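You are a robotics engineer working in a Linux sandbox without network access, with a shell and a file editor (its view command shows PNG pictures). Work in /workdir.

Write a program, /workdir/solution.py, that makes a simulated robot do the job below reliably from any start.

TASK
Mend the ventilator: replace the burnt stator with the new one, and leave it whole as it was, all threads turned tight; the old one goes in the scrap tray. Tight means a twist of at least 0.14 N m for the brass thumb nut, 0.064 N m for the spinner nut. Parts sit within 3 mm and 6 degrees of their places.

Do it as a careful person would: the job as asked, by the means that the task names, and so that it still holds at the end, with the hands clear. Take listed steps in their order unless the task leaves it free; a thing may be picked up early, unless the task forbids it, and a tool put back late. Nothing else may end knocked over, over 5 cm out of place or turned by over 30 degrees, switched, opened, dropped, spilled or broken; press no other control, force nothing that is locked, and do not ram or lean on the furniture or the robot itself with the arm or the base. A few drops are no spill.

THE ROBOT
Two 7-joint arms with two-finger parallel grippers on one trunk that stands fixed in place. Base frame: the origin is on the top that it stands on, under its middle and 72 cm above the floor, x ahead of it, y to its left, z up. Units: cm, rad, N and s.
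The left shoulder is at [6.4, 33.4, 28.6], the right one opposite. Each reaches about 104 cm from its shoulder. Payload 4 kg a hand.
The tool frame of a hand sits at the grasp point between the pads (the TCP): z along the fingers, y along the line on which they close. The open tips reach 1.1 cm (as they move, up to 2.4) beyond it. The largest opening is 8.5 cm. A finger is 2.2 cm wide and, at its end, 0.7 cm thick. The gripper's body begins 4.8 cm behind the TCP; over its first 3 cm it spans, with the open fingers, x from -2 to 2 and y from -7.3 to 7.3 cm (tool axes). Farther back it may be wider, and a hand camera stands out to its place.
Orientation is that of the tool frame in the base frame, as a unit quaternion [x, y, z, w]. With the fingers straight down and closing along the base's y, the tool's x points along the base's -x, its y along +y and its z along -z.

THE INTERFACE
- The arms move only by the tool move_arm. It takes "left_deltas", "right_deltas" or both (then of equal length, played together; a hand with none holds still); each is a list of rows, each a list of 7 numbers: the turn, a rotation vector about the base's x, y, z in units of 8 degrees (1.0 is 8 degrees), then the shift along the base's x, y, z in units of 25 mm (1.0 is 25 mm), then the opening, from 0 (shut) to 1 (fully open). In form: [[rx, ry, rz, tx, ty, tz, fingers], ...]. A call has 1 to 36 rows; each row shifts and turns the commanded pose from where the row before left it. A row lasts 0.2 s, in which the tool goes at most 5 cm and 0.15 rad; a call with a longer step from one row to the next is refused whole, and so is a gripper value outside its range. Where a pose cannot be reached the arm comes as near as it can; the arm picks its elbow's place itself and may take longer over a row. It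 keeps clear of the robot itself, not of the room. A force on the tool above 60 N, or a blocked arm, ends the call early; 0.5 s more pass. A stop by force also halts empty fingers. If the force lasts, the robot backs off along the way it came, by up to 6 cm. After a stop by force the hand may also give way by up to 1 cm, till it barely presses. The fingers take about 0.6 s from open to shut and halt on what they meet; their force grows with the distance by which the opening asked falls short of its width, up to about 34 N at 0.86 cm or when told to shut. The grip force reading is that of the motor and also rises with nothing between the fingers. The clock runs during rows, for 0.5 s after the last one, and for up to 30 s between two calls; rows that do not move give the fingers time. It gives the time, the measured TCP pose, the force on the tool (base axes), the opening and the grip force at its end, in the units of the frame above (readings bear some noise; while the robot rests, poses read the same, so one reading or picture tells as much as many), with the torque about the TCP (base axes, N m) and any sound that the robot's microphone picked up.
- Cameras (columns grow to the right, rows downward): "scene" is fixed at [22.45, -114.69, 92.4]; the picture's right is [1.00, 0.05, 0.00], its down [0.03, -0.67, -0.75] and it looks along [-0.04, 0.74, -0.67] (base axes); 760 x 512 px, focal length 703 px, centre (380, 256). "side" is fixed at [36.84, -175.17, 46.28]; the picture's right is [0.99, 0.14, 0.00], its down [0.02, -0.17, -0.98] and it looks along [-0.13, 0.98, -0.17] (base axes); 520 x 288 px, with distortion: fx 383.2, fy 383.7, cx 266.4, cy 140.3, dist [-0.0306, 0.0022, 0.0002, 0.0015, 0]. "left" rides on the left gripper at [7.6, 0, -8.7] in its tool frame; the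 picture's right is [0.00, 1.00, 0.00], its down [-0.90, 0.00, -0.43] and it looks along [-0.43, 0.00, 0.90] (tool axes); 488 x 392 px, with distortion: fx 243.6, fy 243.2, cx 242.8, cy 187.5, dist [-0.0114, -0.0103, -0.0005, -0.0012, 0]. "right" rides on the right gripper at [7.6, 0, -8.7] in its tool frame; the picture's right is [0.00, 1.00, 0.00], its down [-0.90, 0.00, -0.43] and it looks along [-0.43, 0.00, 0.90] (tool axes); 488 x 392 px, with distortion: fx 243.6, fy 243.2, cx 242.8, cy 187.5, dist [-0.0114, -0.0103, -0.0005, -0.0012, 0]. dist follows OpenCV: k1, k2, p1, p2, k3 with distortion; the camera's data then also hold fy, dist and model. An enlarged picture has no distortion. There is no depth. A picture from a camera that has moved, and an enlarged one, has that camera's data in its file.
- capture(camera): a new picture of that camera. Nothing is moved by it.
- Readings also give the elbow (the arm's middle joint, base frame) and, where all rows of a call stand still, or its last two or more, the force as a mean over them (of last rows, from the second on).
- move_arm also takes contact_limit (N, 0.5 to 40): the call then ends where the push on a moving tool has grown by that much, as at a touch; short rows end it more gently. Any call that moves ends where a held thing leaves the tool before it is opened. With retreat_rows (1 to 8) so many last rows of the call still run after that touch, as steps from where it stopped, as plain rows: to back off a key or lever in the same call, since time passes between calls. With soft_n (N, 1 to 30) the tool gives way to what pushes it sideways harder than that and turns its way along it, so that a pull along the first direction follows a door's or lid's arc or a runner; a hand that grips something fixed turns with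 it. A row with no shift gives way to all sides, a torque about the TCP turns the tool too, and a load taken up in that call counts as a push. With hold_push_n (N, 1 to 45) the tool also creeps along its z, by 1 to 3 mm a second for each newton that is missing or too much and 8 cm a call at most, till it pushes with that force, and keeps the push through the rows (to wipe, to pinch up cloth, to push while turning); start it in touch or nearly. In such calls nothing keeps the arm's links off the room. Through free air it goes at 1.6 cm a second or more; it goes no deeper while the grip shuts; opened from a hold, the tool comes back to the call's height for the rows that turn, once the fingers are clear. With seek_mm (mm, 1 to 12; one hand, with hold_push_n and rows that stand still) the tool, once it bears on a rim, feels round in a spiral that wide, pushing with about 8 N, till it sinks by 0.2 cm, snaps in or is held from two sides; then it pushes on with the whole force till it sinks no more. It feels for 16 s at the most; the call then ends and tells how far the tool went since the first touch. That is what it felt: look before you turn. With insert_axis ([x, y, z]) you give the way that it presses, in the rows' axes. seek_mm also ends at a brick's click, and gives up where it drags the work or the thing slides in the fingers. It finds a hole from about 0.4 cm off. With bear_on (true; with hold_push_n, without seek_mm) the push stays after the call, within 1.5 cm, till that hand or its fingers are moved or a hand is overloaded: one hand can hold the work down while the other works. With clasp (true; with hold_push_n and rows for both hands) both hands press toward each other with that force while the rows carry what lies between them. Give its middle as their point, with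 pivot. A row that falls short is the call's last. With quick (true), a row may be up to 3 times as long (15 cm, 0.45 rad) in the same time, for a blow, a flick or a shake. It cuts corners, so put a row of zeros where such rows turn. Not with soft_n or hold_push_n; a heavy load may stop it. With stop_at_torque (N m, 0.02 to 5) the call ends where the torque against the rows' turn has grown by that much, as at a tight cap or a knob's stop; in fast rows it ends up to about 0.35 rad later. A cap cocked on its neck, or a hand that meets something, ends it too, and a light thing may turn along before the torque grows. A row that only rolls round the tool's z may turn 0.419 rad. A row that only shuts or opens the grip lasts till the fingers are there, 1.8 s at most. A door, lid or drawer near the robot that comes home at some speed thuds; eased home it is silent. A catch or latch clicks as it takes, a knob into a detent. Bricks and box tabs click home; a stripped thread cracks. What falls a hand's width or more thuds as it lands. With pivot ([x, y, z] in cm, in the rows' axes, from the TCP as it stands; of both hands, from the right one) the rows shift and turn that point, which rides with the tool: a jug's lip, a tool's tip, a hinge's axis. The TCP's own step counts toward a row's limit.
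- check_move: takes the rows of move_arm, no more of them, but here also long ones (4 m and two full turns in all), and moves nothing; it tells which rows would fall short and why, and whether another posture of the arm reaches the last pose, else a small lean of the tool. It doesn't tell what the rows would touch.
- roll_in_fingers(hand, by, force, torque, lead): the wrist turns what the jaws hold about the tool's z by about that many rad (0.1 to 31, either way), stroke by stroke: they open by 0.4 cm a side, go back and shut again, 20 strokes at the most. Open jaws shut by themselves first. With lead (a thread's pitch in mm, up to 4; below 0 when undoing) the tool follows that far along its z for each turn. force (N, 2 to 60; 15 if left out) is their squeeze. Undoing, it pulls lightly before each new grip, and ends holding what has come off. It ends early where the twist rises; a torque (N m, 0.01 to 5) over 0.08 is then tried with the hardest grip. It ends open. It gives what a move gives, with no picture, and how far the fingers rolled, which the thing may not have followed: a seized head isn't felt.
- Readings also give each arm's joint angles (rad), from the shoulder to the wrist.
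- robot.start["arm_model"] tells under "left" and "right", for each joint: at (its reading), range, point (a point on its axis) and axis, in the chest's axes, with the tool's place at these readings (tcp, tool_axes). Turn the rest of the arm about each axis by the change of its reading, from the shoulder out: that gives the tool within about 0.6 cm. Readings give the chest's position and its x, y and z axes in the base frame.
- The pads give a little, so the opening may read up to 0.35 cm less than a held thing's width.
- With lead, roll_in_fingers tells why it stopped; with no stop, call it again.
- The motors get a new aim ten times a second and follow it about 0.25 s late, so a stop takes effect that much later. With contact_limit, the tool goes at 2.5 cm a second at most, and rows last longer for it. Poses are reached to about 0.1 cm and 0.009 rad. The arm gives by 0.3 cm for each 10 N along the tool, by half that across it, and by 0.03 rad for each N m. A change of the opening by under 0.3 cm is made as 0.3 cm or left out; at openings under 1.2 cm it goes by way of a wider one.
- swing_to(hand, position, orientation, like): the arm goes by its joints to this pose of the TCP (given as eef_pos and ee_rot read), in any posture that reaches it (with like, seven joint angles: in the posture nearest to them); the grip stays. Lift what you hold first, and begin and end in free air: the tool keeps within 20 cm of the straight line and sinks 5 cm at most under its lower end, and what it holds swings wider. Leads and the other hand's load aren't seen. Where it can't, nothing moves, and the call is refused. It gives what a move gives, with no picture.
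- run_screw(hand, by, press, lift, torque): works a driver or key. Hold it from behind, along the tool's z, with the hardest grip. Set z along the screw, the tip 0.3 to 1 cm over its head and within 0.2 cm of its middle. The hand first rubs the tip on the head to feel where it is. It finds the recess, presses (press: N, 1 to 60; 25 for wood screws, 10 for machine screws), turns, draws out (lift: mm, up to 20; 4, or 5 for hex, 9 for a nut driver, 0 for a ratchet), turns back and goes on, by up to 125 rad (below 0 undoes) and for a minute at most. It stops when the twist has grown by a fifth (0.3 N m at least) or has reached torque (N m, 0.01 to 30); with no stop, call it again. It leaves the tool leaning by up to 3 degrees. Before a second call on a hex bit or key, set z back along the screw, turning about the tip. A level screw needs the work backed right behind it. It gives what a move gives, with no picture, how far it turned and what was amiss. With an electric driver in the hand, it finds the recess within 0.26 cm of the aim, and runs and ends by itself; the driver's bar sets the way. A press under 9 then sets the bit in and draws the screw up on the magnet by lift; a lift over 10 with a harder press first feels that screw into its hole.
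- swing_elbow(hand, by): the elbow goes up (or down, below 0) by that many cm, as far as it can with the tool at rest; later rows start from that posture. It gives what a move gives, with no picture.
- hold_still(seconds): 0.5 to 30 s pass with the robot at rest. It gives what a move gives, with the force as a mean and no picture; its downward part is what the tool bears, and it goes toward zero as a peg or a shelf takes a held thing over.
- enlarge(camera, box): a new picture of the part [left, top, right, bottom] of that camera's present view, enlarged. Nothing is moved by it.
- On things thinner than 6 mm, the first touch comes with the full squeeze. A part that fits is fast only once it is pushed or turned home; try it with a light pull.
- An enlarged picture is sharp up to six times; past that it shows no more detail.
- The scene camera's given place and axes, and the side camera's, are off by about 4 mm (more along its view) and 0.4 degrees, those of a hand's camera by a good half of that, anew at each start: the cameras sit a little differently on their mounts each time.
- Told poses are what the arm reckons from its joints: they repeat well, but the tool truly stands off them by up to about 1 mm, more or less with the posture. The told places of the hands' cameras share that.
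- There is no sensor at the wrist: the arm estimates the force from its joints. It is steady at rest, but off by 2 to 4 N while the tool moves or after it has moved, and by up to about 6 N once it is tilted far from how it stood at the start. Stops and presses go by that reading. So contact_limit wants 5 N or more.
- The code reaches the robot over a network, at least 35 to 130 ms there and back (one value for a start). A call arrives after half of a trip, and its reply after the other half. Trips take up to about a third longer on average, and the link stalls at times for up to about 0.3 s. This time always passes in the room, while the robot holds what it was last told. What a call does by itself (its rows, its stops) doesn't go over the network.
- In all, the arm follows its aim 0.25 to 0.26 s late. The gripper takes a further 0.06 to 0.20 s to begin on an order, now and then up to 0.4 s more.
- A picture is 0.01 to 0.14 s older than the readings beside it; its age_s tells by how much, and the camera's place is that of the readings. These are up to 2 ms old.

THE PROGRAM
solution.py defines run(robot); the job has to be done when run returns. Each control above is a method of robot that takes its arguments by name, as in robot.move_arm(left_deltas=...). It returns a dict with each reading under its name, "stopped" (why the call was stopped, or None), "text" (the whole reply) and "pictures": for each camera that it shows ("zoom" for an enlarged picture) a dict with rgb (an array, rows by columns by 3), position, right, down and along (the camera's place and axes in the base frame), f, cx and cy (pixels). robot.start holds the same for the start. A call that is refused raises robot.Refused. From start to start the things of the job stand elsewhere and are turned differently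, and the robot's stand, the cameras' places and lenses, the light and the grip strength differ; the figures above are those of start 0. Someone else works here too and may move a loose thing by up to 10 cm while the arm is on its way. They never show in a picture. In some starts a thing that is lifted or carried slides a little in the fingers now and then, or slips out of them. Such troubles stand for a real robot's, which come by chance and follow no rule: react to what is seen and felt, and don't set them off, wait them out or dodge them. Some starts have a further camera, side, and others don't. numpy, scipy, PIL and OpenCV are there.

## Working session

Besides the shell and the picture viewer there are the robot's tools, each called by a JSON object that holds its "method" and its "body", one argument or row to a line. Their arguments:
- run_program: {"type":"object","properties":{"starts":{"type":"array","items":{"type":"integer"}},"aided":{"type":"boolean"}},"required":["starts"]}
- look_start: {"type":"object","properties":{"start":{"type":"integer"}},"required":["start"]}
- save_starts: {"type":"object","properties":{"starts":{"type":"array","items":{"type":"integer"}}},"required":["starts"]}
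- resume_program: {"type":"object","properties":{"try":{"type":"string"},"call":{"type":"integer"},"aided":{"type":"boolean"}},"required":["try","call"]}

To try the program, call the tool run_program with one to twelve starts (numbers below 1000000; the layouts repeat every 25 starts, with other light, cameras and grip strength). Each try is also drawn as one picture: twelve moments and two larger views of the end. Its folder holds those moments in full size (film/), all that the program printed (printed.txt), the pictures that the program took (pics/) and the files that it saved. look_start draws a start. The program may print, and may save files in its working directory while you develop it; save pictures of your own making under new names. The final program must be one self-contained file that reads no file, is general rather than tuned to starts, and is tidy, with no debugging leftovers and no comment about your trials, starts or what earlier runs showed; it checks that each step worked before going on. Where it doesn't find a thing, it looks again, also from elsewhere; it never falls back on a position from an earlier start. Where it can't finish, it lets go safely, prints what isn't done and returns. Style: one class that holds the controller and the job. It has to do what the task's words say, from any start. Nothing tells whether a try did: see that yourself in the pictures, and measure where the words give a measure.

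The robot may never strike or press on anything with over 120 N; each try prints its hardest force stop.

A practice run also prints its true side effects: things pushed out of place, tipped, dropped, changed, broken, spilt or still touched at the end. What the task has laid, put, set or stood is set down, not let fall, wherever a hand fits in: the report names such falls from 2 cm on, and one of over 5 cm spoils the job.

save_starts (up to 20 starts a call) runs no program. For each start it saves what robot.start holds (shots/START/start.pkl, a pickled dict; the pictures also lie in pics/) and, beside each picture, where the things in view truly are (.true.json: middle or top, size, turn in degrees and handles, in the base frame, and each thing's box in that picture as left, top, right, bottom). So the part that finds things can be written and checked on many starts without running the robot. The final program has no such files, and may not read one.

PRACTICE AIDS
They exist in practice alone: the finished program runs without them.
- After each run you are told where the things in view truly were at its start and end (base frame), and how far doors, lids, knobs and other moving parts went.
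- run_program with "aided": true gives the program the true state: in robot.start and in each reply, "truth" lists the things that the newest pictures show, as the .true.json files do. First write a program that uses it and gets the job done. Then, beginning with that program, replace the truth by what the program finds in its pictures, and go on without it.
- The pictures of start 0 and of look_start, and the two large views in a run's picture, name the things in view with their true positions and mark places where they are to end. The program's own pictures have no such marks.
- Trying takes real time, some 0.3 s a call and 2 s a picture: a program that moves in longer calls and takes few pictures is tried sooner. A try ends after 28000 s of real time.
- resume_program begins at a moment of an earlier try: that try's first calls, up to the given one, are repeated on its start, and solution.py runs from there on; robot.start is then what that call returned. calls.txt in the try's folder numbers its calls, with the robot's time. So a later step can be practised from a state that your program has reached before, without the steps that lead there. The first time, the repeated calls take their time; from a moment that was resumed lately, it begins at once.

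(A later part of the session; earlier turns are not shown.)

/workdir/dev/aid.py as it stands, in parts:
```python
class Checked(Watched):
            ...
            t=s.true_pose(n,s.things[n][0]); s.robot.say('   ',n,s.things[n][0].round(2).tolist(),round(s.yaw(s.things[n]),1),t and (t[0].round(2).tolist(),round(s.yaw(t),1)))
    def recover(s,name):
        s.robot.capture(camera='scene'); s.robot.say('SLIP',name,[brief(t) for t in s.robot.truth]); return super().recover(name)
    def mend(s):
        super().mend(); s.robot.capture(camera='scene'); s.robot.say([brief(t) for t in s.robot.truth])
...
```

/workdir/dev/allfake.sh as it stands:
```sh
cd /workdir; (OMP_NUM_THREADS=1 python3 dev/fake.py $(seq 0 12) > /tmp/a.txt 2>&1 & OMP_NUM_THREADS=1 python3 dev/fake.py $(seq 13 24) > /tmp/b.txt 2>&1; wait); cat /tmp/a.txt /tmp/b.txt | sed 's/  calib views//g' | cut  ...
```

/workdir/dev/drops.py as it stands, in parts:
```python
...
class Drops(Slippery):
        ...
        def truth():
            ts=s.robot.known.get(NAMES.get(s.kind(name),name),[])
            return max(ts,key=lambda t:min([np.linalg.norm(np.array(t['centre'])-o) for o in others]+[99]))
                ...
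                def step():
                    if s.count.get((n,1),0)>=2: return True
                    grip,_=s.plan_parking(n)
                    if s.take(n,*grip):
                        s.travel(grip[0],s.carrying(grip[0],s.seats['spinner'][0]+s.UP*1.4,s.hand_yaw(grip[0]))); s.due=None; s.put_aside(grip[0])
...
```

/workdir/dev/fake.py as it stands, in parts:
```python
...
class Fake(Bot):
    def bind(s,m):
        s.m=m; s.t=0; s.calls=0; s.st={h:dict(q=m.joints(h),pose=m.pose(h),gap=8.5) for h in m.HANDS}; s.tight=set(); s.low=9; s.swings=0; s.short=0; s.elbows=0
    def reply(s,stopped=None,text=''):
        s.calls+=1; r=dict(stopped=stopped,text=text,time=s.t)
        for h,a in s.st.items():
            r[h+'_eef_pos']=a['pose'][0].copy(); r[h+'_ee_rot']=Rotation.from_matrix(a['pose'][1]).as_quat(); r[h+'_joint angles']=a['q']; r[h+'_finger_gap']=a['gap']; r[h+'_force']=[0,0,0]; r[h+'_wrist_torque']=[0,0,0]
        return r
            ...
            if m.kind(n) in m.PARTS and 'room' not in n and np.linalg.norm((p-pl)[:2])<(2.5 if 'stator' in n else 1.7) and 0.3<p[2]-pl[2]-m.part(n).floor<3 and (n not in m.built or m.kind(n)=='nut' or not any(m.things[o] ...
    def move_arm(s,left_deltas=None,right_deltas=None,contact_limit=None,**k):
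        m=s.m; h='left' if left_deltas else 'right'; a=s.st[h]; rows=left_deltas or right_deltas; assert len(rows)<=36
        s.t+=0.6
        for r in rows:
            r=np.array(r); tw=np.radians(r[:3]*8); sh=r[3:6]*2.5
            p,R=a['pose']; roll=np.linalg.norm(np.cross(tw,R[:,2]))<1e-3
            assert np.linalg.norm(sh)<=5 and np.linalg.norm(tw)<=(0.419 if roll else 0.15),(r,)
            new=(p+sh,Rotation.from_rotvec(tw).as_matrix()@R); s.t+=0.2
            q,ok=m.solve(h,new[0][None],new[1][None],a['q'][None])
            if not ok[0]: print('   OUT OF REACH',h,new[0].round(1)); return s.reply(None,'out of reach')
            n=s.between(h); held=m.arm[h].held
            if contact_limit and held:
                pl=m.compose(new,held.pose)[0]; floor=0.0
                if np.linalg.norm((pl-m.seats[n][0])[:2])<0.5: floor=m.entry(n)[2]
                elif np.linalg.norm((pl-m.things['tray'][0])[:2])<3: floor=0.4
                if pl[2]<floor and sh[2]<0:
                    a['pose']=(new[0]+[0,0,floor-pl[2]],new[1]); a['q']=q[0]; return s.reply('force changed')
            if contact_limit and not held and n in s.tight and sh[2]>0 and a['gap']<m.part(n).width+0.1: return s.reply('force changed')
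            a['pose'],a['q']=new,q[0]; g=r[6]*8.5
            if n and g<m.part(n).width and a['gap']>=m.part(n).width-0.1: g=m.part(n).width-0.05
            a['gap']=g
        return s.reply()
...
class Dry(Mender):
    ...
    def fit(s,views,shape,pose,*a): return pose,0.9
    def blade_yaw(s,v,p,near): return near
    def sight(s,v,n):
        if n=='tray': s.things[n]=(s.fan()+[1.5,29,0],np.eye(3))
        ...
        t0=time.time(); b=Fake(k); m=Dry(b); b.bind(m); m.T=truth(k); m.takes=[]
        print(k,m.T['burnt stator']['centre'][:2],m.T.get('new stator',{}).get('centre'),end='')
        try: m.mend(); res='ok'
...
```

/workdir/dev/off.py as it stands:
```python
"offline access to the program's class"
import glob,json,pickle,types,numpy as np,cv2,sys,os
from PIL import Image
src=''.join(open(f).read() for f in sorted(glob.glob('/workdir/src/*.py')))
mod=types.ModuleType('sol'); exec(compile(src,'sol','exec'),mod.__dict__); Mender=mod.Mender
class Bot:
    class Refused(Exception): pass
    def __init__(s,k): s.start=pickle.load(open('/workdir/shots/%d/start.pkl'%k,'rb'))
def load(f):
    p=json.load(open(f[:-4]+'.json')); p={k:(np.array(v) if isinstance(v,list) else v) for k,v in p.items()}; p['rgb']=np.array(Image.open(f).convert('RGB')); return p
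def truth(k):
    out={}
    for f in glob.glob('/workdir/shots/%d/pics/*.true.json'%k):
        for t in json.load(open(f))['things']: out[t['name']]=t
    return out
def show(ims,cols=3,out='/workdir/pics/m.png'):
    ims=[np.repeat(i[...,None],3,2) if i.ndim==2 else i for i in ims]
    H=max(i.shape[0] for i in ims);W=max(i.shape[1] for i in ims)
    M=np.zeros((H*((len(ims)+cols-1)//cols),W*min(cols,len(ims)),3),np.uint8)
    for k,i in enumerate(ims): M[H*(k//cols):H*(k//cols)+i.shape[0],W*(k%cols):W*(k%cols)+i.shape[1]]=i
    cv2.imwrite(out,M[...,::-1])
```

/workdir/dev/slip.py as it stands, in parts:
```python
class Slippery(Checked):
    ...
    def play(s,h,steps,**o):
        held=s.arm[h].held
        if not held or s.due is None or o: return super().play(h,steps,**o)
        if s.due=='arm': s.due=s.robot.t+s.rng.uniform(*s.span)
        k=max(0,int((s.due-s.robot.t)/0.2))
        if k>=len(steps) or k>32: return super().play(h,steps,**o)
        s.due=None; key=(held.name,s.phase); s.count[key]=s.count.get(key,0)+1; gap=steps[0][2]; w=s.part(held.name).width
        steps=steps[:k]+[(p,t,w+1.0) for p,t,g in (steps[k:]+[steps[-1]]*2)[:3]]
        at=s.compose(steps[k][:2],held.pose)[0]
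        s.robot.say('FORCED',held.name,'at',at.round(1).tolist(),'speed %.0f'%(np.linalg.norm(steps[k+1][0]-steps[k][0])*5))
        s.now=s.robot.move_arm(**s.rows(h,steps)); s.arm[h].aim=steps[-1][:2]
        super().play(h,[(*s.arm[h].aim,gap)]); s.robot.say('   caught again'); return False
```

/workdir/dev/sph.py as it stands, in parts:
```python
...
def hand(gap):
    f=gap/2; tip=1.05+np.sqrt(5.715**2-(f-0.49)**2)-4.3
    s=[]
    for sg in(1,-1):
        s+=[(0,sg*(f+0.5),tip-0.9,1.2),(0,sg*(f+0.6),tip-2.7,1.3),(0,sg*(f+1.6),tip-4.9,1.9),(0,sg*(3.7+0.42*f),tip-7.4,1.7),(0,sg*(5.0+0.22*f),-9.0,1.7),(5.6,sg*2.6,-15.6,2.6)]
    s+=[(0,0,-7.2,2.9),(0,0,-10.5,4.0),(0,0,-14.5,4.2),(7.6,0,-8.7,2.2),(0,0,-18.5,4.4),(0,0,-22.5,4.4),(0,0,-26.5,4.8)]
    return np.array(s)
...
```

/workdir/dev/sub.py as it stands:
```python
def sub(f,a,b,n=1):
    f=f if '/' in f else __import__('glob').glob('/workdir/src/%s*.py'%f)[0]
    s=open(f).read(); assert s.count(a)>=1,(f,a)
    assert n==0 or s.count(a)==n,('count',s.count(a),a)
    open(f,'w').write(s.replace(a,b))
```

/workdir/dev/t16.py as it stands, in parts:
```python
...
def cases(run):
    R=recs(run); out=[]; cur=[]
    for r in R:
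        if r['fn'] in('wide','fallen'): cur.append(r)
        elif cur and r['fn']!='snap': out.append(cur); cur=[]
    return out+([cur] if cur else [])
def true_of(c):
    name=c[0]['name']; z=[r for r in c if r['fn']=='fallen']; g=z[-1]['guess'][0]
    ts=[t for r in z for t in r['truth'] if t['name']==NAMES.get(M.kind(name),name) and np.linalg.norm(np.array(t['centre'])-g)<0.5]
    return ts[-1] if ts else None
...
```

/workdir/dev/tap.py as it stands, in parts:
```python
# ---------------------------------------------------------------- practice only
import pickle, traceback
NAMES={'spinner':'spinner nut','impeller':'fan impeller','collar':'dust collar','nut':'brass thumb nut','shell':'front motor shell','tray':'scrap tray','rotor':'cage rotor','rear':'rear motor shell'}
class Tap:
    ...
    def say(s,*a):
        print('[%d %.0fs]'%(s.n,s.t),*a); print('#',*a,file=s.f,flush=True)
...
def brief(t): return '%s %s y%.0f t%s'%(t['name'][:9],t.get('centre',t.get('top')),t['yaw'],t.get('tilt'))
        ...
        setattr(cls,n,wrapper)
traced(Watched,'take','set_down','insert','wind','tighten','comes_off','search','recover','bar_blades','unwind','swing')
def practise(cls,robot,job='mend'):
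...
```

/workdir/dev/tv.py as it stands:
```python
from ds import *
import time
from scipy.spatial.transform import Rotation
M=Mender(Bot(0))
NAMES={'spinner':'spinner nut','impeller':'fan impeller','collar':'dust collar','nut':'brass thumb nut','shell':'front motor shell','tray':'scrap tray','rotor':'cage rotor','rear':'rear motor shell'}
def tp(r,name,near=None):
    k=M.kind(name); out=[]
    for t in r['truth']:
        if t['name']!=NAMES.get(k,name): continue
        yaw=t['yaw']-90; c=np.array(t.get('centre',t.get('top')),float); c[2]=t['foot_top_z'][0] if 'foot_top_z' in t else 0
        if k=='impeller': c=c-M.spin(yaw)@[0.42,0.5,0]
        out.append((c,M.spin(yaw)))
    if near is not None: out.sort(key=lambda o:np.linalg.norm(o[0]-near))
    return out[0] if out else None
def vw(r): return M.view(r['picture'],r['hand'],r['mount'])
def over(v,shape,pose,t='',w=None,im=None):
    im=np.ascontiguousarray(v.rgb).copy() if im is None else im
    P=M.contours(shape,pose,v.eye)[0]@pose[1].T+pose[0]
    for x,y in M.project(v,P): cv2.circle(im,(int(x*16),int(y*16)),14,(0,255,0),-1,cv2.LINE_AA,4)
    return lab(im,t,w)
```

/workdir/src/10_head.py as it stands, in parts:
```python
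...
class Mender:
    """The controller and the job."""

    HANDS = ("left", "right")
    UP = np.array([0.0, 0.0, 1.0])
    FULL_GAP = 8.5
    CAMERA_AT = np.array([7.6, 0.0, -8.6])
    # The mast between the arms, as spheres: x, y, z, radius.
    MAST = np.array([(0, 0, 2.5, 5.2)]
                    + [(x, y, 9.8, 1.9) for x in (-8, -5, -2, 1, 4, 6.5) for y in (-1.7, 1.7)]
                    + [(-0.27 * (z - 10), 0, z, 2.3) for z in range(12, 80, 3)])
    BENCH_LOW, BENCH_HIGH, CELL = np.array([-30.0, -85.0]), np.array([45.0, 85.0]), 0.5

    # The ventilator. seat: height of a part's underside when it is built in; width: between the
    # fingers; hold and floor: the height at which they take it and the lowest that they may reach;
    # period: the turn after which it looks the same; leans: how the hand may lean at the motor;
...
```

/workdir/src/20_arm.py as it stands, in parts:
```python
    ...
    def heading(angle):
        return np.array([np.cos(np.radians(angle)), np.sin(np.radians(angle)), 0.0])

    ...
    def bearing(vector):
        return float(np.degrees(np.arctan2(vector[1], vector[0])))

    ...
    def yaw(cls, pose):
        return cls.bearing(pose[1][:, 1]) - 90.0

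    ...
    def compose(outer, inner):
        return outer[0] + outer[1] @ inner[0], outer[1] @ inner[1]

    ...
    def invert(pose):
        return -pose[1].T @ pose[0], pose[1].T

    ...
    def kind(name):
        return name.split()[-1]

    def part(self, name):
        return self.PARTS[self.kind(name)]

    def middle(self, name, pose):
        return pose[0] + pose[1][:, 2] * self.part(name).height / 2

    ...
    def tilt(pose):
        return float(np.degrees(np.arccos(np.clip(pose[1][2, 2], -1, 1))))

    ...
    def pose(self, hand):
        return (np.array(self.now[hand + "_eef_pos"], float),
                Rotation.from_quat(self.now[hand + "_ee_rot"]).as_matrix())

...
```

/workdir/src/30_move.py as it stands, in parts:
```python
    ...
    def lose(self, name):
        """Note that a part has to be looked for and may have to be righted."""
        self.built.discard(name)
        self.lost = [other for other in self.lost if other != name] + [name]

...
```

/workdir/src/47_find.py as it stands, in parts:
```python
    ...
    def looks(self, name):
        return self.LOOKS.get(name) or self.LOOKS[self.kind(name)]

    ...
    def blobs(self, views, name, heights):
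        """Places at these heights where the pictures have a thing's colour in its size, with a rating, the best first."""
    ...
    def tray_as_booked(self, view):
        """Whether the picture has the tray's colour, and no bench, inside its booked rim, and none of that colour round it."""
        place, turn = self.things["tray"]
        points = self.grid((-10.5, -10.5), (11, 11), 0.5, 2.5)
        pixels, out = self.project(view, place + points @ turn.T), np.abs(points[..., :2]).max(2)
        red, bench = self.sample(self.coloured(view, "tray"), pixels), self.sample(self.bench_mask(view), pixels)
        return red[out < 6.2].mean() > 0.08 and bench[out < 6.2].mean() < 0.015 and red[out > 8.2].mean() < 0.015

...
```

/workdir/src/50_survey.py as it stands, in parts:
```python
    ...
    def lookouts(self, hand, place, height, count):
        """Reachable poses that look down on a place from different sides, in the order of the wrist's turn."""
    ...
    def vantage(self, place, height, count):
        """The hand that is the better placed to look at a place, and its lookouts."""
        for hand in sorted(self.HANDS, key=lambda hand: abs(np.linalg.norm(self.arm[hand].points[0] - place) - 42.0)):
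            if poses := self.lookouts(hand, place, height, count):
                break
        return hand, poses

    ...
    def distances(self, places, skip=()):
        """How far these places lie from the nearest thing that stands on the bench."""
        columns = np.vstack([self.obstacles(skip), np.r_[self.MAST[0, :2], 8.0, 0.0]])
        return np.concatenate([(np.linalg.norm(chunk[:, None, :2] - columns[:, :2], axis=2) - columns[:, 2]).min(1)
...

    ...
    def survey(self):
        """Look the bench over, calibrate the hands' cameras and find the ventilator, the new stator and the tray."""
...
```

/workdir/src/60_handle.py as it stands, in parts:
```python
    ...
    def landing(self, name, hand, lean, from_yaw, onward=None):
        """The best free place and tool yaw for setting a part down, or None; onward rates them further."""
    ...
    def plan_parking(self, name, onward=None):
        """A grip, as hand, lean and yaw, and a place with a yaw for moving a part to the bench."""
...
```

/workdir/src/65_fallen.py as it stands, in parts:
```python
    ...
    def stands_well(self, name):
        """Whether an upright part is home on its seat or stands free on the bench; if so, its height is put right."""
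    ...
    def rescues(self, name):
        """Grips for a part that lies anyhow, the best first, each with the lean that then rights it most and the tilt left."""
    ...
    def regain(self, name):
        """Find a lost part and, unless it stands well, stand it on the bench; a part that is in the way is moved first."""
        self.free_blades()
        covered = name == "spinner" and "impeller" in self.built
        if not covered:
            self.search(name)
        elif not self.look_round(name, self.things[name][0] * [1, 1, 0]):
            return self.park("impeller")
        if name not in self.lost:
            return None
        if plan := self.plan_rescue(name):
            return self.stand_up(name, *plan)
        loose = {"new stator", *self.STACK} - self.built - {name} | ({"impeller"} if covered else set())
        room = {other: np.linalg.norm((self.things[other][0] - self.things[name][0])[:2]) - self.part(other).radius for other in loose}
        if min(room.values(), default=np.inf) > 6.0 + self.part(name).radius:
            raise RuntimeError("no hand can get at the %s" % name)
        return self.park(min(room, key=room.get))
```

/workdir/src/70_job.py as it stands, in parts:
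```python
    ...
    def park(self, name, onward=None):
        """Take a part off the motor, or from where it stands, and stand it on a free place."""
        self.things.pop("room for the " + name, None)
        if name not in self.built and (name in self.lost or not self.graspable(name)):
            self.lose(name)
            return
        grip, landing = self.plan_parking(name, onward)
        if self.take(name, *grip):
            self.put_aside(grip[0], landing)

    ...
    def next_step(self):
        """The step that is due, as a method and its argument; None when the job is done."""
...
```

```bash
cd /workdir/dev; python3 - <<'EOF'
from sub import sub
sub('10','    CAMERA_AT = np.array([7.6, 0.0, -8.6])\n','')
sub('/workdir/dev/fake.py',"    def blade_yaw(s,v,p,near): return near\n","    def blade_yaw(s,v,p,near,*a): return near\n    def tray_as_booked(s,v): return True\n")
sub('/workdir/dev/tap.py',"'search','recover',","'search','regain','examine','undo','screw_on','install','park','scrap','put_aside','lose',")
sub('/workdir/dev/aid.py',"""    def recover(s,name):
        s.robot.capture(camera='scene'); s.robot.say('SLIP',name,[brief(t) for t in s.robot.truth]); return super().recover(name)
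""","""    def regain(s,name):
        s.robot.capture(camera='scene'); s.robot.say('LOST',name,[brief(t) for t in s.robot.truth if t['name']==NAMES.get(s.kind(name),name)]); return super().regain(name)
    def guesses(s,views,name,heights):
        r=super().guesses(views,name,heights)
        if len(views)>1: s.robot.say('   guesses',name,np.round(r,1).tolist(),'recs to',len(s.records)-1)
        return r
    def fit_freely(s,*a):
        t0=time.process_time(); r=super().fit_freely(*a); s.robot.say('      free fit',len(a[0]),'views',s.middle(a[1],r[0]).round(2).tolist(),'tilt %.0f toward %.0f a %.2f'%(s.tilt(r[0]),s.bearing(r[0][1][:,2]),r[1]),'cpu %.0f'%(time.process_time()-t0)); s.last=None; return r
    def examine(s,name,point):
        s.ctx=('fallen',name,(point,np.eye(3))); r=super().examine(name,point); p=s.things[name]
        s.robot.say('   examined',name,r,r and (s.middle(name,p).round(2).tolist(),round(s.tilt(p)),s.last),'lost' if name in s.lost else 'built' if name in s.built else 'stands','TRUE',[brief(t) for t in s.robot.known.get(NAMES.get(s.kind(name),name),[])],'rec',len(s.records)-1); return r
    def stand_up(s,name,g,righted,landing):
        s.robot.say('stand_up',name,g.hand,'yaw',g.yaw,'lean %.0f -> %.0f left %.0f'%(np.degrees(np.arctan2(-g.pose[1][2,0]*-1,-g.pose[1][2,2]))*-1,g.lean,g.left),'width',g.width,'rating %.1f'%g.rating,'to',landing[0].round(1).tolist(),landing[1]); return super().stand_up(name,g,righted,landing)
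    def pinch(s,h,w,*a):
        r=super().pinch(h,w,*a)
        if not r: s.robot.say('   pinch failed')
        return r
    def close_in(s,*a):
        r=super().close_in(*a)
        if not r: s.robot.say('   close_in failed')
        return r
    def travel(s,h,goal,gap=None):
        try: return super().travel(h,goal,gap)
        except s.Blocked: s.robot.say('   BLOCKED',h,goal[0].round(1).tolist(),round(s.yaw(goal)+180)); raise
    def centre_impeller(s,stroke):
        super().centre_impeller(stroke); s.robot.capture(camera='scene'); s.robot.say('centred; first',round(s.blades_at_first),[brief(t) for t in s.robot.truth if t['name'] in('fan impeller','cage rotor')])
""")
sub('/workdir/dev/tap.py',"import pickle, traceback","import pickle, traceback, time")
sub('/workdir/dev/slip.py',"w=s.part(held.name).width","w=held.width")
open('slip.py','a').write("JOB=Slippery\n")
EOF
time sh allfake.sh
```

```text
0 [19.2, -25.0] [6.7, -45.2, 2.2] right 7; left 11; -> ok t 1088 calls 620 swings 5 short 0 elbows 33 cpu 11 takes 14 imper:l-18 buror:r-60 newor:r-60 imper:l-18
1 [14.2, -10.0] [5.0, -21.4, 2.2] right 7; left 11; -> ok t 1032 calls 594 swings 1 short 0 elbows 25 cpu 8 takes 14 buror:r-60 newor:r-47
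2 [19.2, -15.0] [17.6, -30.2, 2.2] right 7; left 11; -> ok t 1082 calls 623 swings 3 short 0 elbows 28 cpu 11 takes 14 buror:r-60 newor:r-60
3 [19.2, 25.0] [1.8, 12.5, 2.2] left 7; right 11; -> ok t 1162 calls 647 swings 3 short 0 elbows 37 cpu 10 takes 17 8stroke(-39,4,84) buror:l-60 newor:r newor:l-60 8stroke(-39,4,84)
4 [14.2, -10.0] [-2.8, -12.8, 2.2] right 7; left 11; -> ok t 1047 calls 598 swings 2 short 0 elbows 26 cpu 9 takes 14 buror:r-60 newor:l-60
5 [19.2, -25.0] [18.1, -44.1, 2.2] right 7; left 11; -> ok t 1133 calls 632 swings 5 short 0 elbows 38 cpu 11 takes 14 imper:l-18 buror:r-60 newor:r-60 imper:l-18
6 [19.2, 25.0] [17.4, 8.5, 2.2] left 7; right 11; -> ok t 1126 calls 614 swings 3 short 0 elbows 34 cpu 9 takes 16 8stroke(-39,4,84) buror:l-60 newor:l-60 8stroke(-39,4,84)
7 [14.2, -10.0] [2.8, -21.0, 2.2] right 7; left 11; -> ok t 1040 calls 598 swings 4 short 0 elbows 22 cpu 8 takes 14 buror:r-60 newor:l-47
8 [14.2, -10.0] [18.9, -30.2, 2.2] right 7; left 11; -> ok t 1128 calls 635 swings 4 short 0 elbows 28 cpu 12 takes 14 buror:r-60 newor:r-60
9 [9.2, -15.0] [-6.2, -40.8, 2.2] right 7; left 11; -> ok t 1076 calls 617 swings 4 short 0 elbows 25 cpu 13 takes 14 imper:l-18 buror:r-60 newor:r-60 imper:l-18
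10 [19.2, -15.0] [10.3, -43.9, 2.2] right 7; left 11; -> ok t 1104 calls 635 swings 5 short 0 elbows 26 cpu 11 takes 14 buror:r-60 newor:r-60
11 [19.2, -15.0] [19.1, -34.1, 2.2] right 7; left 11; -> ok t 1119 calls 635 swings 5 short 0 elbows 30 cpu 11 takes 14 buror:r-60 newor:r-60
12 [19.2, -25.0] [21.3, -54.1, 2.2] right 7; left 11; -> ok t 1089 calls 617 swings 2 short 0 elbows 30 cpu 11 takes 14 imper:l-18 buror:r-60 newor:r-60 imper:l-18
13 [19.2, -15.0] [16.9, -41.5, 2.2] right 7; left 11; -> ok t 1095 calls 644 swings 3 short 0 elbows 31 cpu 11 takes 14 buror:r-60 newor:r-60
14 [19.2, -25.0] [12.4, -45.9, 2.2] right 7; left 11; -> ok t 1114 calls 631 swings 3 short 0 elbows 37 cpu 11 takes 14 imper:l-18 buror:r-60 newor:r-60 imper:l-18
15 [19.2, -15.0] [18.3, -35.2, 2.2] right 7; left 11; -> ok t 1125 calls 640 swings 5 short 0 elbows 32 cpu 11 takes 14 buror:r-60 newor:r-60
16 [14.2, -10.0] [22.6, -39.3, 2.2] right 7; left 11; -> ok t 1098 calls 634 swings 2 short 0 elbows 27 cpu 11 takes 14 buror:r-60 newor:r-60
17 [19.2, -25.0] [23.2, -63.0, 2.2] right 7; left 11; -> ok t 1078 calls 611 swings 2 short 0 elbows 30 cpu 11 takes 14 imper:l-18 buror:r-60 newor:r-60 imper:l-18
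18 [19.2, -25.0] [25.1, -40.3, 2.2] right 7; left 11; -> ok t 1090 calls 619 swings 3 short 0 elbows 34 cpu 11 takes 14 imper:l-18 buror:r-60 newor:r-60 imper:l-18
19 [19.2, 25.0] [0.5, 16.2, 2.2] left 7; right 11; -> ok t 1170 calls 645 swings 3 short 0 elbows 43 cpu 9 takes 17 8stroke(-39,4,84) buror:l-60 newor:r newor:l-47 8stroke(-39,4,84)
20 [19.2, -25.0] [22.1, -51.2, 2.2] right 7; left 11; -> ok t 1109 calls 628 swings 3 short 0 elbows 34 cpu 11 takes 14 imper:l-18 buror:r-60 newor:r-60 imper:l-18
21 [19.2, -15.0] [26.6, -29.2, 2.2] right 7; left 11; -> ok t 1093 calls 626 swings 3 short 0 elbows 31 cpu 11 takes 14 buror:r-60 newor:r-60
22 [19.2, -25.0] [19.5, -46.5, 2.2] right 7; left 11; -> ok t 1113 calls 626 swings 3 short 0 elbows 36 cpu 11 takes 14 imper:l-18 buror:r-60 newor:r-60 imper:l-18
23 [14.2, -10.0] [21.7, -28.2, 2.2] right 7; left 11; -> ok t 1116 calls 634 swings 4 short 0 elbows 30 cpu 11 takes 14 buror:r-60 newor:r-60
24 [19.2, 25.0] [4.3, 10.7, 2.2] left 7; right 11; -> ok t 1179 calls 644 swings 1 short 0 elbows 40 cpu 12 takes 17 8stroke(-39,4,84) buror:l-60 newor:r20 newor:l-60 8stroke(-39,4,84)
real	2m14.263s
user	4m19.206s
sys	0m2.580s
```

```bash
cd /workdir/dev; cat > t21.py <<'EOF'
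"kinematic trials of the rescue of fallen parts"
from fake import *
import copy
from contextlib import suppress
REST={'nut':{0:0.9,54:1.0,90:1.1,180:0.9},'collar':{0:0.7,90:1.05},'spinner':{0:1.15,90:1.6,132:1.4,180:1.15},'shell':{0:1.8,152:2.4,180:1.8},'stator':{0:2.15,90:3.7},'impeller':{0:1.7}}
class Fall(Dry):
    T_={}; log=None
    def guesses(s,v,n,h): return [s.middle(n,s.true)]
    def examine(s,n,p):
        if not s.vantage(p,15+s.part(n).radius,4)[1]: s.log.append('novantage'); return False
        s.things[n]=(s.true[0].copy(),s.true[1])
        if s.tilt(s.true)<1 and s.stands_well(n): s.lost.remove(n)
        return True
    def pinch(s,h,w,*a):
        if s.lost and a: s.robot.forced=w; s.inhand=s.compose(s.invert(s.arm[h].aim),s.true)
        return super().pinch(h,w,*a)
    def stand_up(s,n,g,*a):
        s.log.append('%s%.0f>%.0f(%.0f%s)'%(g.hand[0],np.degrees(np.arctan2(-g.pose[1][2,0],-g.pose[1][2,2])),g.lean,g.left,'' if g.width==s.part(n).width else 'w')); return super().stand_up(n,g,*a)
    def let_go(s,h,z):
        n=s.arm[h].held.name
        if n in s.lost:
            p=s.compose(s.arm[h].aim,s.inhand); t=s.tilt(p); R=REST[s.kind(n)]; r=min(R,key=lambda r:abs(r-t)); mid=s.middle(n,p); fall=mid[2]-R[r]
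            side=s.bearing(p[1][:,2]); ax=s.heading(side+90); turn=Rotation.from_rotvec(ax*(r-t),degrees=True).as_matrix()@p[1]
            mid[2]=R[r]; s.true=(mid-turn[:,2]*s.part(n).height/2,turn); s.log.append('t%.0f f%.1f'%(t,fall)); s.robot.forced=None
        return super().let_go(h,z)
    def park(s,n,*a):
        if s.log is not None: s.log.append('park '+n)
        return super().park(n,*a)
class FB(Fake):
    forced=None
    def move_arm(s,**k):
        r=super().move_arm(**k); h='left' if k.get('left_deltas') else 'right'
        if s.forced and s.st[h]['gap']<s.forced+0.3: s.st[h]['gap']=s.forced-0.05; r=s.reply(r['stopped'],r['text'])
        return r
rng=np.random.default_rng(int(sys.argv[1]))
for k in map(int,sys.argv[2:]):
    b=FB(k); m=Fall(b); b.bind(m); m.T=truth(k); m.takes=[]; m.survey()
    for n in('impeller','shell'): m.things['room for the '+n]=m.plan_parking(n)[1][0],np.eye(3)
    while step:=m.next_step():
        with suppress(m.Blocked): step[0](step[1])
        n=step[1]
        if step[0].__name__ not in('park','scrap') or n in m.built or m.kind(n)=='impeller' or n=='new stator': continue
        for trial in range(2):
            c=copy.deepcopy(m); c.log=[]; R=REST[c.kind(n)]; t=rng.choice([r for r in R if r]); part=c.part(n)
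            for _ in range(999):
                xy=c.things['base'][0]+rng.normal(0,11,3)*[1,1,0]
                if xy[0]<c.front-1.5 and xy[0]>-7 and c.distances(xy[None],{n,'room for the impeller','room for the shell','impeller'} if 'impeller' in c.built else {n,'room for the impeller','room for the shell'})[0]>part.radius*0.9: break
            turn=Rotation.from_euler('ZYZ',(rng.uniform(0,360),t,0 if 'stator' in n else rng.uniform(0,360)),degrees=True).as_matrix()
            c.true=(xy+[0,0,R[t]]-turn[:,2]*part.height/2,turn); c.lose(n); t0=time.time(); res='ok'
            try:
                for i in range(10):
                    if not c.lost: break
                    st=c.next_step()
                    try: st[0](st[1])
                    except c.Blocked: c.log.append('BLK')
                else: res='LOOP'
            except RuntimeError as e: res='FAIL '+str(e)
            print(k,n,(xy-c.things['base'][0])[:2].round(0),t,res,'%.0fs'%(time.time()-t0),c.log,flush=True)
        if m.scrapped: break
EOF
(OMP_NUM_THREADS=1 timeout 560 python3 t21.py 0 0 1 3 > /tmp/a.txt 2>&1 & OMP_NUM_THREADS=1 timeout 560 python3 t21.py 1 2 9 6 > /tmp/b.txt 2>&1; wait); cat /tmp/a.txt /tmp/b.txt | sed 's/  calib views [a-z]* [0-9]*;//g' | cut -c1-200
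```

```text
0 spinner [10. -8.] 180 ok 3s ['r-60>45(75)', 't75 f0.2', 'r-45>45(0)', 't0 f0.4']
0 spinner [-26.  -2.] 132 ok 4s ['l-60>45(27)', 't27 f0.6']
0 collar [-1. 15.] 90 ok 1s ['l15>-50(25)', 't25 f0.4']
0 collar [-14.  17.] 90 ok 4s ['l-0>45(45)', 't45 f0.2', 'l45>-45(0)', 't4 f0.6']
0 first nut [-7. 20.] 54 ok 1s ['l-0>-50(3)', 't11 f0.1']
0 first nut [-14.   7.] 180 FAIL no hand can get at the first nut 1s []
0 second nut [-8.  3.] 180 ok 3s ['l15>-50(115)', 't115 f0.8', 'r45>-45(0)', 't0 f0.0']
0 second nut [11. -2.] 180 ok 3s ['l-60>45(75)', 't75 f0.5', 'r-45>45(0)', 't0 f-0.0']
0 shell [-21.  -1.] 180 FAIL the shell is nowhere to be seen 5s ['novantage', 'novantage', 'novantage', 'novantage', 'novantage', 'novantage', 'novantage', 'novantage', 'novantage', 'novantage', 'nova
0 shell [10. 12.] 152 ok 1s ['r-60>45(47w)', 't47 f3.0']
0 burnt stator [12. -1.] 90 ok 1s ['r45>-45(0)', 't2 f0.0']
0 burnt stator [ -6. -32.] 90 ok 1s ['r-45>45(0)', 't3 f0.0']
1 spinner [  3. -14.] 132 ok 4s ['park impeller', 'r-60>45(27)', 't27 f0.6']
1 spinner [  6. -41.] 132 ok 2s ['r45>-50(37)', 't37 f0.7']
1 collar [-9. -3.] 90 ok 2s ['l-0>-50(40)', 't40 f0.5']
1 collar [11. -1.] 90 ok 1s ['r45>-45(0)', 't1 f0.6']
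1 first nut [-19. -11.] 54 ok 3s ['l-0>-50(4)', 't5 f0.1']
1 first nut [ -3. -16.] 180 ok 2s ['l30>-50(100)', 't100 f0.7', 'r45>-45(0)', 't0 f-0.0']
1 second nut [ -4. -10.] 54 FAIL the second nut is nowhere to be seen 11s ['park new stator', 'l-15>39(0)', 't2 f-0.0', 'novantage', 'novantage', 'novantage', 'novantage', 'novantage', 'novantage', 'n
1 second nut [2. 9.] 180 FAIL the second nut is nowhere to be seen 8s ['r30>-50(100)', 't100 f0.7', 'l-45>45(0)', 't0 f-0.0', 'novantage', 'novantage', 'novantage', 'novantage', 'novantage', 'novantag
1 shell [ 8. 15.] 180 ok 1s ['r-60>45(75w)', 't75 f3.4']
1 shell [12. -3.] 152 ok 2s ['l30>-50(72w)', 't72 f3.4']
1 burnt stator [12. -5.] 90 ok 1s ['r45>-45(0)', 't1 f0.0']
1 burnt stator [12. -2.] 90 ok 1s ['l30>-50(10)', 't10 f0.8']
3 spinner [  4. -13.] 132 ok 4s ['park impeller', 'l45>-50(37)', 't37 f0.7']
3 spinner [ 9. -7.] 180 ok 5s ['l45>-50(85)', 't85 f0.1', 'l30>-50(10)', 't10 f0.5']
3 collar [ 6. -9.] 90 ok 1s ['l30>-50(10)', 't10 f0.4']
3 collar [11. -2.] 90 ok 1s ['l-45>45(0)', 't1 f0.6']
3 first nut [-4. 14.] 54 ok 3s ['l-45>-50(49)', 't49 f0.4', 'r-15>39(0)', 't0 f-0.0']
3 first nut [6. 9.] 54 ok 1s ['l45>-9(0)', 't0 f0.0']
3 second nut [-8. -4.] 180 ok 2s ['r15>-50(115)', 't115 f0.8', 'l-45>45(0)', 't0 f-0.0']
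3 second nut [-16.  -6.] 54 ok 1s ['r-0>-50(4)', 't4 f0.1']
3 shell [-11.  27.] 180 ok 4s ['l45>-50(85w)', 't85 f2.6', 'r-60>45(47w)', 't47 f3.0']
3 shell [-12.  -6.] 152 LOOP 8s ['park new stator', 'park spinner', 'park first nut', 'park first nut', 'park first nut', 'park first nut', 'park first nut', 'park first nut', 'park first nut', 'park 
3 burnt stator [12.  2.] 90 ok 1s ['r-15>45(30)', 't30 f2.2']
3 burnt stator [12.  8.] 90 ok 1s ['r-30>45(15)', 't15 f1.2']
2 spinner [9. 4.] 132 ok 4s ['park impeller', 'l-0>45(89)', 't89 f0.0', 'r30>-50(10)', 't11 f0.5']
2 spinner [-8. -2.] 132 ok 5s ['park impeller', 'l15>-50(67)', 't67 f0.3', 'r-45>45(0)', 't2 f0.4']
2 collar [-3. -9.] 90 ok 3s ['l-0>45(45)', 't45 f0.2', 'r30>-50(10)', 't10 f0.4']
2 collar [-21.  -2.] 90 FAIL no hand can get at the collar 0s []
2 first nut [ -1. -10.] 90 ok 8s ['l-15>0(90w)', 'l15>0(90w)', 'l-0>0(90w)', 'l-15>0(90w)', 'l-0>0(90w)', 'park new stator', 'l-30>-50(70)', 't70 f0.3', 'l-15>-50(19)', 't19 f0.3']
2 first nut [ 4. -9.] 90 FAIL the first nut is nowhere to be seen 8s ['l15>45(60)', 't60 f0.4', 'l-15>-50(19)', 't19 f0.3', 'novantage', 'novantage', 'novantage', 'novantage', 'novantage', 'novantage'
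2 second nut [10. -0.] 54 ok 1s ['r45>-9(0)', 't2 f0.0']
2 second nut [  3. -11.] 180 ok 2s ['l45>-50(85)', 't85 f0.6', 'r-45>45(0)', 't0 f-0.0']
2 shell [  8. -18.] 180 ok 2s ['r-60>45(75w)', 't75 f3.4']
2 shell [  7. -19.] 180 ok 3s ['r45>-50(85w)', 't85 f2.6', 'l-60>45(47w)', 't47 f3.0']
2 burnt stator [10. 13.] 90 ok 1s ['l30>-50(10)', 't10 f0.8']
2 burnt stator [  8. -13.] 90 ok 1s ['l30>-50(10)', 't10 f0.8']
9 spinner [-15. -13.] 180 ok 4s ['l-30>45(105)', 't105 f0.2', 'r-45>45(0)', 't0 f0.4']
9 spinner [-0. 11.] 90 ok 2s ['r45>45(90)', 't90 f-0.0', 'l-45>45(0)', 't4 f0.4']
9 collar [8. 8.] 90 ok 4s ['l-0>45(45)', 't46 f0.2', 'r-60>30(0)', 't0 f0.4']
9 collar [ 4. 13.] 90 ok 1s ['r45>-45(0)', 't3 f0.6']
9 first nut [10. -8.] 90 ok 3s ['l-0>-50(40)', 't40 f0.4', 'r45>-9(0)', 't1 f0.0']
9 first nut [-12.  -6.] 180 ok 4s ['l30>-50(100)', 't100 f0.7', 'r45>-45(0)', 't0 f0.0']
9 second nut [10. 23.] 54 ok 2s ['l45>-9(0)', 't2 f0.0']
9 second nut [ 2. 20.] 54 ok 1s ['r-0>45(9)', 't9 f0.2']
9 shell [11. 14.] 152 FAIL no hand can get at the shell 0s []
9 shell [-12. -13.] 180 FAIL the shell is nowhere to be seen 4s ['novantage', 'novantage', 'novantage', 'novantage', 'novantage', 'novantage', 'novantage', 'novantage', 'novantage', 'novantage', 'nova
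9 burnt stator [12. -8.] 90 ok 2s ['l-45>45(0)', 't0 f-0.0']
9 burnt stator [ -7. -39.] 90 ok 4s ['r15>45(60)', 't60 f1.6', 'r-60>30(0)', 't1 f-0.0']
6 spinner [ -6. -10.] 90 ok 4s ['r-15>0(90w)', 'r15>0(90w)', 'l-30>0(90w)', 'park impeller', 'l45>-45(0)', 't13 f0.4']
6 spinner [10. 19.] 132 ok 2s ['l45>-50(37)', 't37 f0.7']
6 collar [-10.  -7.] 90 ok 2s ['r15>-50(25)', 't25 f0.4']
6 collar [ 9. 10.] 90 ok 1s ['r30>-50(10)', 't10 f0.4']
6 first nut [10. 10.] 180 ok 2s ['l-60>45(75)', 't75 f0.5', 'l-45>45(0)', 't0 f-0.0']
6 first nut [-20.  -4.] 90 FAIL no hand can get at the first nut 1s []
6 second nut [ -7. -10.] 54 ok 1s ['r-15>39(0)', 't1 f-0.0']
6 second nut [ 0. 15.] 180 ok 2s ['l-60>45(75)', 't75 f0.5', 'r-45>45(0)', 't0 f0.0']
6 shell [-24.  -5.] 180 ok 4s ['r-15>45(120w)', 't120 f2.7', 'l-60>45(47w)', 't47 f3.0']
6 shell [-7. 16.] 180 ok 3s ['l45>-50(85w)', 't85 f2.6', 'l-60>45(47w)', 't47 f3.0']
6 burnt stator [ 12. -20.] 90 ok 1s ['r30>-50(10)', 't10 f0.8']
6 burnt stator [  8. -20.] 90 ok 1s ['l-45>45(0)', 't1 f0.0']
```

```bash
cd /workdir/dev; python3 - <<'EOF'
from sub import sub
sub('50','''        for hand in sorted(self.HANDS, key=lambda hand: abs(np.linalg.norm(self.arm[hand].points[0] - place) - 42.0)):
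            if poses := self.lookouts(hand, place, height, count):
                break
''','''        hands = sorted(self.HANDS, key=lambda hand: abs(np.linalg.norm(self.arm[hand].points[0] - place) - 42.0))
        for higher, hand in product((0.0, 7.0, 14.0), hands):
            if poses := self.lookouts(hand, place, height + higher, count):
                break
''')
sub('65','> 6.0 + self.part(name).radius:','> 7.0:')
sub('/workdir/dev/t21.py',"    def park(s,n,*a):","""    def rescues(s,n):
        r=super().rescues(n); s.log.append('[%d/%d]'%(sum(g.width==s.part(n).width for g in r),len(r))); return r
    def landing(s,n,h,lean,*a):
        r=super().landing(n,h,lean,*a)
        if r is None and s.log is not None: s.log.append('noland%s%.0f'%(h[0],lean))
        return r
    def park(s,n,*a):""")
EOF
(OMP_NUM_THREADS=1 timeout 560 python3 t21.py 0 0 1 3 > /tmp/a.txt 2>&1 & OMP_NUM_THREADS=1 timeout 560 python3 t21.py 1 2 9 6 > /tmp/b.txt 2>&1; wait); cat /tmp/a.txt /tmp/b.txt | sed 's/  calib views [a-z]* [0-9]*;//g' | grep "FAIL\|LOOP\|noland\|90w\|BLK" | cut -c1-300
```

```text
0 first nut [-14.   7.] 180 FAIL no hand can get at the first nut 1s ['[0/0]']
1 spinner [  3. -14.] 132 ok 5s ['[0/0]', 'park impeller', 'nolandl0', '[66/66]', 'r-60>45(27)', 't27 f0.6']
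3 spinner [  4. -13.] 132 ok 4s ['[0/0]', 'park impeller', 'nolandr0', '[122/122]', 'l45>-50(37)', 't37 f0.7']
3 shell [-12.  -6.] 152 FAIL no hand can get at the shell 1s ['[0/0]', 'park new stator', '[0/0]']
2 spinner [9. 4.] 132 ok 4s ['[0/0]', 'park impeller', 'nolandl0', '[34/34]', 'l-0>45(89)', 't89 f0.0', '[148/281]', 'r30>-50(10)', 't11 f0.5']
2 spinner [-8. -2.] 132 ok 5s ['[0/0]', 'park impeller', 'nolandl0', '[15/15]', 'l15>-50(67)', 't67 f0.3', '[88/138]', 'r-45>45(0)', 't2 f0.4']
2 collar [-21.  -2.] 90 FAIL no hand can get at the collar 0s ['[0/0]']
2 first nut [ -1. -10.] 90 ok 8s ['[0/9]', 'l-15>0(90w)', '[0/7]', 'l15>0(90w)', '[0/6]', 'l-0>0(90w)', '[0/4]', 'l-15>0(90w)', '[0/2]', 'l-0>0(90w)', '[0/0]', 'park new stator', '[27/44]', 'l-30>-50(70)', 't70 f0.3', '[68/68]', 'l-15>-50(19)', 't19 f0.3']
9 shell [11. 14.] 152 FAIL no hand can get at the shell 0s ['[0/0]']
6 spinner [ -6. -10.] 90 ok 5s ['[0/12]', 'r-15>0(90w)', '[0/7]', 'r15>0(90w)', '[0/2]', 'l-30>0(90w)', '[0/0]', 'park impeller', '[8/29]', 'l45>-45(0)', 't13 f0.4']
6 first nut [-20.  -4.] 90 FAIL no hand can get at the first nut 1s ['[0/0]']
```

```bash
cd /workdir/dev; cat > t22.py <<'EOF'
from fake import *
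k=int(sys.argv[1]); b=Fake(k); m=Dry(b); b.bind(m); m.T=truth(k); m.takes=[]; m.survey(); print()
for n in('spinner','impeller','collar'): m.built.discard(n); m.things.pop(n)
m.things.pop('new stator'); n='first nut'; m.lose(n); rng=np.random.default_rng(0)
ys=np.arange(-51,52,6)
print('   ',''.join('%4d'%y for y in ys))
for x in range(-8,32,4):
    row=''
    for y in ys:
        xy=np.array([x,y,0.]); 
        if m.distances(xy[None],{n})[0]<1.0: row+='   #'; continue
        turn=Rotation.from_euler('ZY',(rng.uniform(0,360),90),degrees=True).as_matrix(); m.things[n]=(xy+[0,0,1.1]-turn[:,2]*.9,turn)
        row+='%4d'%len(m.rescues(n))
    print('%3d'%x,row,flush=True)
EOF
(OMP_NUM_THREADS=1 python3 t22.py 0 > /tmp/a.txt 2>&1 & OMP_NUM_THREADS=1 python3 t22.py 1 > /tmp/b.txt 2>&1; wait); cat /tmp/a.txt /tmp/b.txt
```

```text
  calib views right 7;  calib views left 11;
     -51 -45 -39 -33 -27 -21 -15  -9  -3   3   9  15  21  27  33  39  45  51
 -8   21   0   0   0   6   0   6   8   #   #  32  48  39  20  30  14   3   3
 -4   29  26  10   2  13  69  59  32   #   #  29  58  52  22   2   2   0   6
  0   27  28  16   0  21  74  68  37   #   #  51  80  68  22   0   1   1   0
  4   33  17  15   #  24  80 111  37   #   #  45  87  72  12   #   1   0   3
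  8   51  29  15   #   3  78  98  73   #   #  76 122  88  19   #   2   9   9
 12   52  40  26   0   #   # 123 120  69  42  46 109 103  62  21  15  25  17
 16   62  62  34   #   #   #  94 148   #   #   # 176 137 102  55  16  46  28
 20   77  67  71   #   #   #  96 234   #   #   # 172 131 112 108  64  60  63
 24   93  73  89   #   #   # 152 275   #   #   # 174 173 127 116  88  54  71
 28  147  89  90  89 104 101 209 223   #   #   # 197 209 193 124  99  92  80
  calib views right 7;  calib views left 11;
     -51 -45 -39 -33 -27 -21 -15  -9  -3   3   9  15  21  27  33  39  45  51
 -8   21  27  16   1   5   0   4   7   #   #   6  44  39  20  30  20  27  32
 -4   29  25  10   3  13  58  62  32   #   #  28  57  52  22   3   5  17  32
  0   27  28  16   0  21  56  73  37   #   #  49  80  66  21   0   5  27  31
  4   33  16  15   #  18  43  54  23   #   #  45  77  66  12   #  12  15  23
  8   49  28  15   #  12  74   #   #   #   #  94   #   #  25   #  20  29  41
 12   73  39  30  12  48  72   #   #   # 122 128   #   #   #  25  30  36  52
 16   75  62  46  57  92  95   #   #   # 204 147   #   #   #  55  68  46  65
 20   80  92  92 128 105 127   #   #   # 192 226   #   #   #  89  92  66  64
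 24  108  90  84 113 126 153 175 130 217 219 274  50  26  65 115  88 109 104
 28  126 125 131 116 158 186 264 271 230 233 228 260 221 151 110 133  99 120
```

```bash
cd /workdir/dev; cat > t23.py <<'EOF'
"examine() on the recorded falls, also with the wrong kind"
from t16 import *
class E(Mender):
    def vantage(s,*a): return 'left',s.vs
    def tour(s,h,p): return p
    def zoom(s,*a): s.k+=1; return s.vs[s.k-1]
    def graspable(s,n): return True
    def fit_freely(s,*a):
        r=super().fit_freely(*a); s.log+=' free t%.0f a%.2f n%d'%(s.tilt(r[0]),r[1],len(a[0])); return r
    def fit(s,*a):
        r=super().fit(*a); s.log+=' upright a%.2f z%.2f'%(r[1],r[0][0][2]); return r
m=E(Bot(0)); wrong='-w' in sys.argv
for run in [a for a in sys.argv[1:] if a!='-w']:
    for c in cases('024_start'+run):
        t=true_of(c); name=c[0]['name']; k=M.kind(name)
        if not t or t['centre'][2]<0: continue
        z=[r for r in c if r['fn']=='fallen'][-3:]; w=[r for r in c if r['fn']=='wide'][-3:]; r=z[-1]
        m.arm[r['hand']].tint=r['tint']; m.front=33; m.vs=[vw(r) for r in z]
        for nm in ([n for n in('spinner','collar','first nut') if m.kind(n)!=k] if wrong else [name]):
            m.things=dict(r['things']); m.seats=r['seats']; m.built=set(r['built'])-{nm}; m.lost=[nm]; m.k=0; m.log=''; t0=time.time()
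            m.things.setdefault(nm,m.seats[nm])
            g=[p for _,p in m.blobs([vw(r) for r in w],nm,np.arange(0.8,17,1.2))]
            g=[np.array(p) for p in g if np.linalg.norm((np.array(p)-t['centre'])[:2])<(4.5 if not wrong else m.looks(name).field-1)]
            if not g:
                if not wrong: print(run,r['i'],name,'no blob')
                continue
            ok=m.examine(nm,g[0]); p=m.things[nm]
            print(run,r['i'],name,'as',nm,'true',t['centre'],t['tilt'],'blob',(g[0]-t['centre']).round(1),ok,m.log,ok and ((m.middle(nm,p)-t['centre']).round(2),round(m.tilt(p)),'lost' if m.lost else 'built' if nm in m.built else 'stands'),'%.0fs'%(time.time()-t0),flush=True)
EOF
(OMP_NUM_THREADS=1 timeout 570 python3 t23.py 35 37 49 > /tmp/a.txt 2>&1 & OMP_NUM_THREADS=1 timeout 570 python3 t23.py 36 > /tmp/b.txt 2>&1; wait); cat /tmp/a.txt /tmp/b.txt | sed 's/array//g' | cut -c1-230
```

```text
35 32 spinner as spinner true [15.5, -25.9, 1.2] 0 blob [-0.1 -0.1 -0.4] False  False 1s
35 40 impeller as impeller true [19.3, -14.3, 12.1] 0 blob [-0.6 -1.1 -1.7] True  free t0 a0.58 n3 upright a0.58 z10.35 (([-0.14, -0.69,  0.  ]), 0, 'built') 9s
35 48 impeller as impeller true [28.6, -4.1, 2.7] 24 blob [-1.7 -1.4 -0.7] True  free t23 a0.58 n3 upright a0.27 z0.37 (([-0.19, -0.59,  0.19]), 23, 'lost') 10s
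35 55 collar as collar true [19.2, -15.0, 9.5] 0 blob [-0.1  0.1 -0.3] True  free t1 a0.62 n3 upright a0.60 z8.81 (([0.05, 0.01, 0.  ]), 0, 'built') 4s
35 62 collar as collar true [19.2, -15.0, 9.5] 0 blob [-0.1 -0.1 -1.5] True  free t1 a0.55 n3 upright a0.54 z8.80 (([-0.01, -0.01,  0.  ]), 0, 'built') 4s
37 31 spinner as spinner true [26.7, -13.9, 1.6] 90 blob [ 0.4 -0.1  0.4] True  free t92 a0.39 n3 (([ 0.08,  0.  , -0.08]), 92, 'lost') 5s
37 39 impeller as impeller true [22.7, -15.7, 4.7] 35 blob [-0.6 -1.7 -3.9] True  free t35 a0.57 n3 (([-0.28, -0.39,  0.27]), 35, 'lost') 9s
37 46 collar as collar true [19.1, -25.0, 9.5] 0 blob [-0.  -0.2 -0.3] True  free t0 a0.59 n3 upright a0.59 z8.81 (([ 0.08,  0.03, -0.  ]), 0, 'built') 4s
37 53 collar as collar true [19.2, -24.9, 9.5] 0 blob [-0.1 -0.1 -0.3] True  free t1 a0.60 n3 upright a0.58 z8.78 (([ 0.04, -0.03, -0.  ]), 0, 'built') 4s
37 64 first nut as first nut true [-4.8, -4.9, 1.0] 54 blob [-0.2 -0.2 -0.2] False  False 1s
37 72 second nut as second nut true [21.1, -49.0, 1.1] 90 blob [-0.2  1.2  0.9] True  free t90 a0.44 n2 (([0.  , 0.4 , 0.31]), 90, 'lost') 4s
37 79 shell as shell true [19.3, -25.0, 7.0] 0 blob [ 0.1 -0.2 -1.4] True  free t0 a0.58 n3 upright a0.58 z5.18 (([ 0.04, -0.  , -0.  ]), 0, 'built') 56s
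37 86 shell as shell true [19.3, -25.0, 7.0] 0 blob [ 0.1 -0.1 -1.4] True  free t0 a0.58 n3 upright a0.58 z5.18 (([ 0.02,  0.04, -0.  ]), 0, 'built') 55s
37 113 burnt stator as burnt stator true [19.2, -25.0, 4.3] 0 blob [0.  0.2 0.1] True  free t1 a0.50 n3 upright a0.50 z2.11 (([ 0.05,  0.03, -0.  ]), 0, 'built') 11s
37 122 burnt stator as burnt stator true [19.2, -24.9, 4.3] 0 blob [ 0.3 -0.1  0.1] True  free t2 a0.47 n3 upright a0.47 z2.09 (([ 0.09, -0.05, -0.  ]), 0, 'built') 11s
37 131 burnt stator as burnt stator true [19.3, -25.0, 4.3] 0 blob [-0.   0.   0.1] True  free t0 a0.49 n3 upright a0.50 z2.11 (([ 0.06, -0.04,  0.  ]), 0, 'built') 11s
49 29 spinner as spinner true [19.2, 24.9, 15.2] 0 blob [-0.1 -0.1  0. ] True  free t2 a0.46 n3 upright a0.46 z14.16 (([ 0.03,  0.01, -0.01]), 0, 'built') 5s
49 37 spinner as spinner true [8.3, 21.6, 1.4] 132 blob [-0.2 -0.2  0.6] True  free t130 a0.55 n3 (([ 0.08,  0.02, -0.02]), 130, 'lost') 5s
49 45 impeller as impeller true [19.2, 25.6, 12.1] 0 blob [-0.  -0.7 -1.7] True  free t0 a0.59 n3 upright a0.59 z10.41 (([ 0.05, -0.62,  0.  ]), 0, 'built') 8s
49 53 impeller no blob
49 63 collar as collar true [19.8, 22.6, 8.1] 0 blob [ 0.   0.2 -0.1] True  free t1 a0.64 n3 upright a0.62 z7.42 (([ 0.06, -0.05,  0.02]), 0, 'lost') 4s
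36 33 spinner as spinner true [24.0, -5.3, 1.2] 180 blob [-0.2  0.   0.8] True  free t177 a0.63 n3 (([-0.05,  0.15, -0.08]), 177, 'lost') 5s
36 41 impeller as impeller true [19.2, -14.3, 12.1] 0 blob [-0.2 -0.5 -1.7] True  free t2 a0.48 n3 upright a0.46 z10.34 (([-0.05, -0.57, -0.  ]), 0, 'built') 10s
36 49 impeller as impeller true [23.5, -4.1, 4.1] 26 blob [-1.7 -1.6 -2.1] True  free t27 a0.54 n3 (([-0.33, -0.48,  0.3 ]), 27, 'lost') 9s
36 56 collar as collar true [19.1, -15.0, 9.5] 0 blob [-0.   0.1 -0.3] True  free t1 a0.53 n3 upright a0.51 z8.82 (([ 0.03,  0.09, -0.  ]), 0, 'built') 4s
36 63 collar as collar true [-2.2, -21.1, 1.1] 90 blob [-0.1 -0.1 -0.3] True  free t90 a0.54 n3 (([ 0.11,  0.08, -0.02]), 90, 'lost') 4s
36 71 first nut as first nut true [9.0, -13.2, 0.9] 0 blob [-0.2  0.3 -0.1] True  free t1 a0.64 n3 upright a0.63 z-0.03 (([-0.07,  0.16, -0.  ]), 0, 'stands') 5s
```

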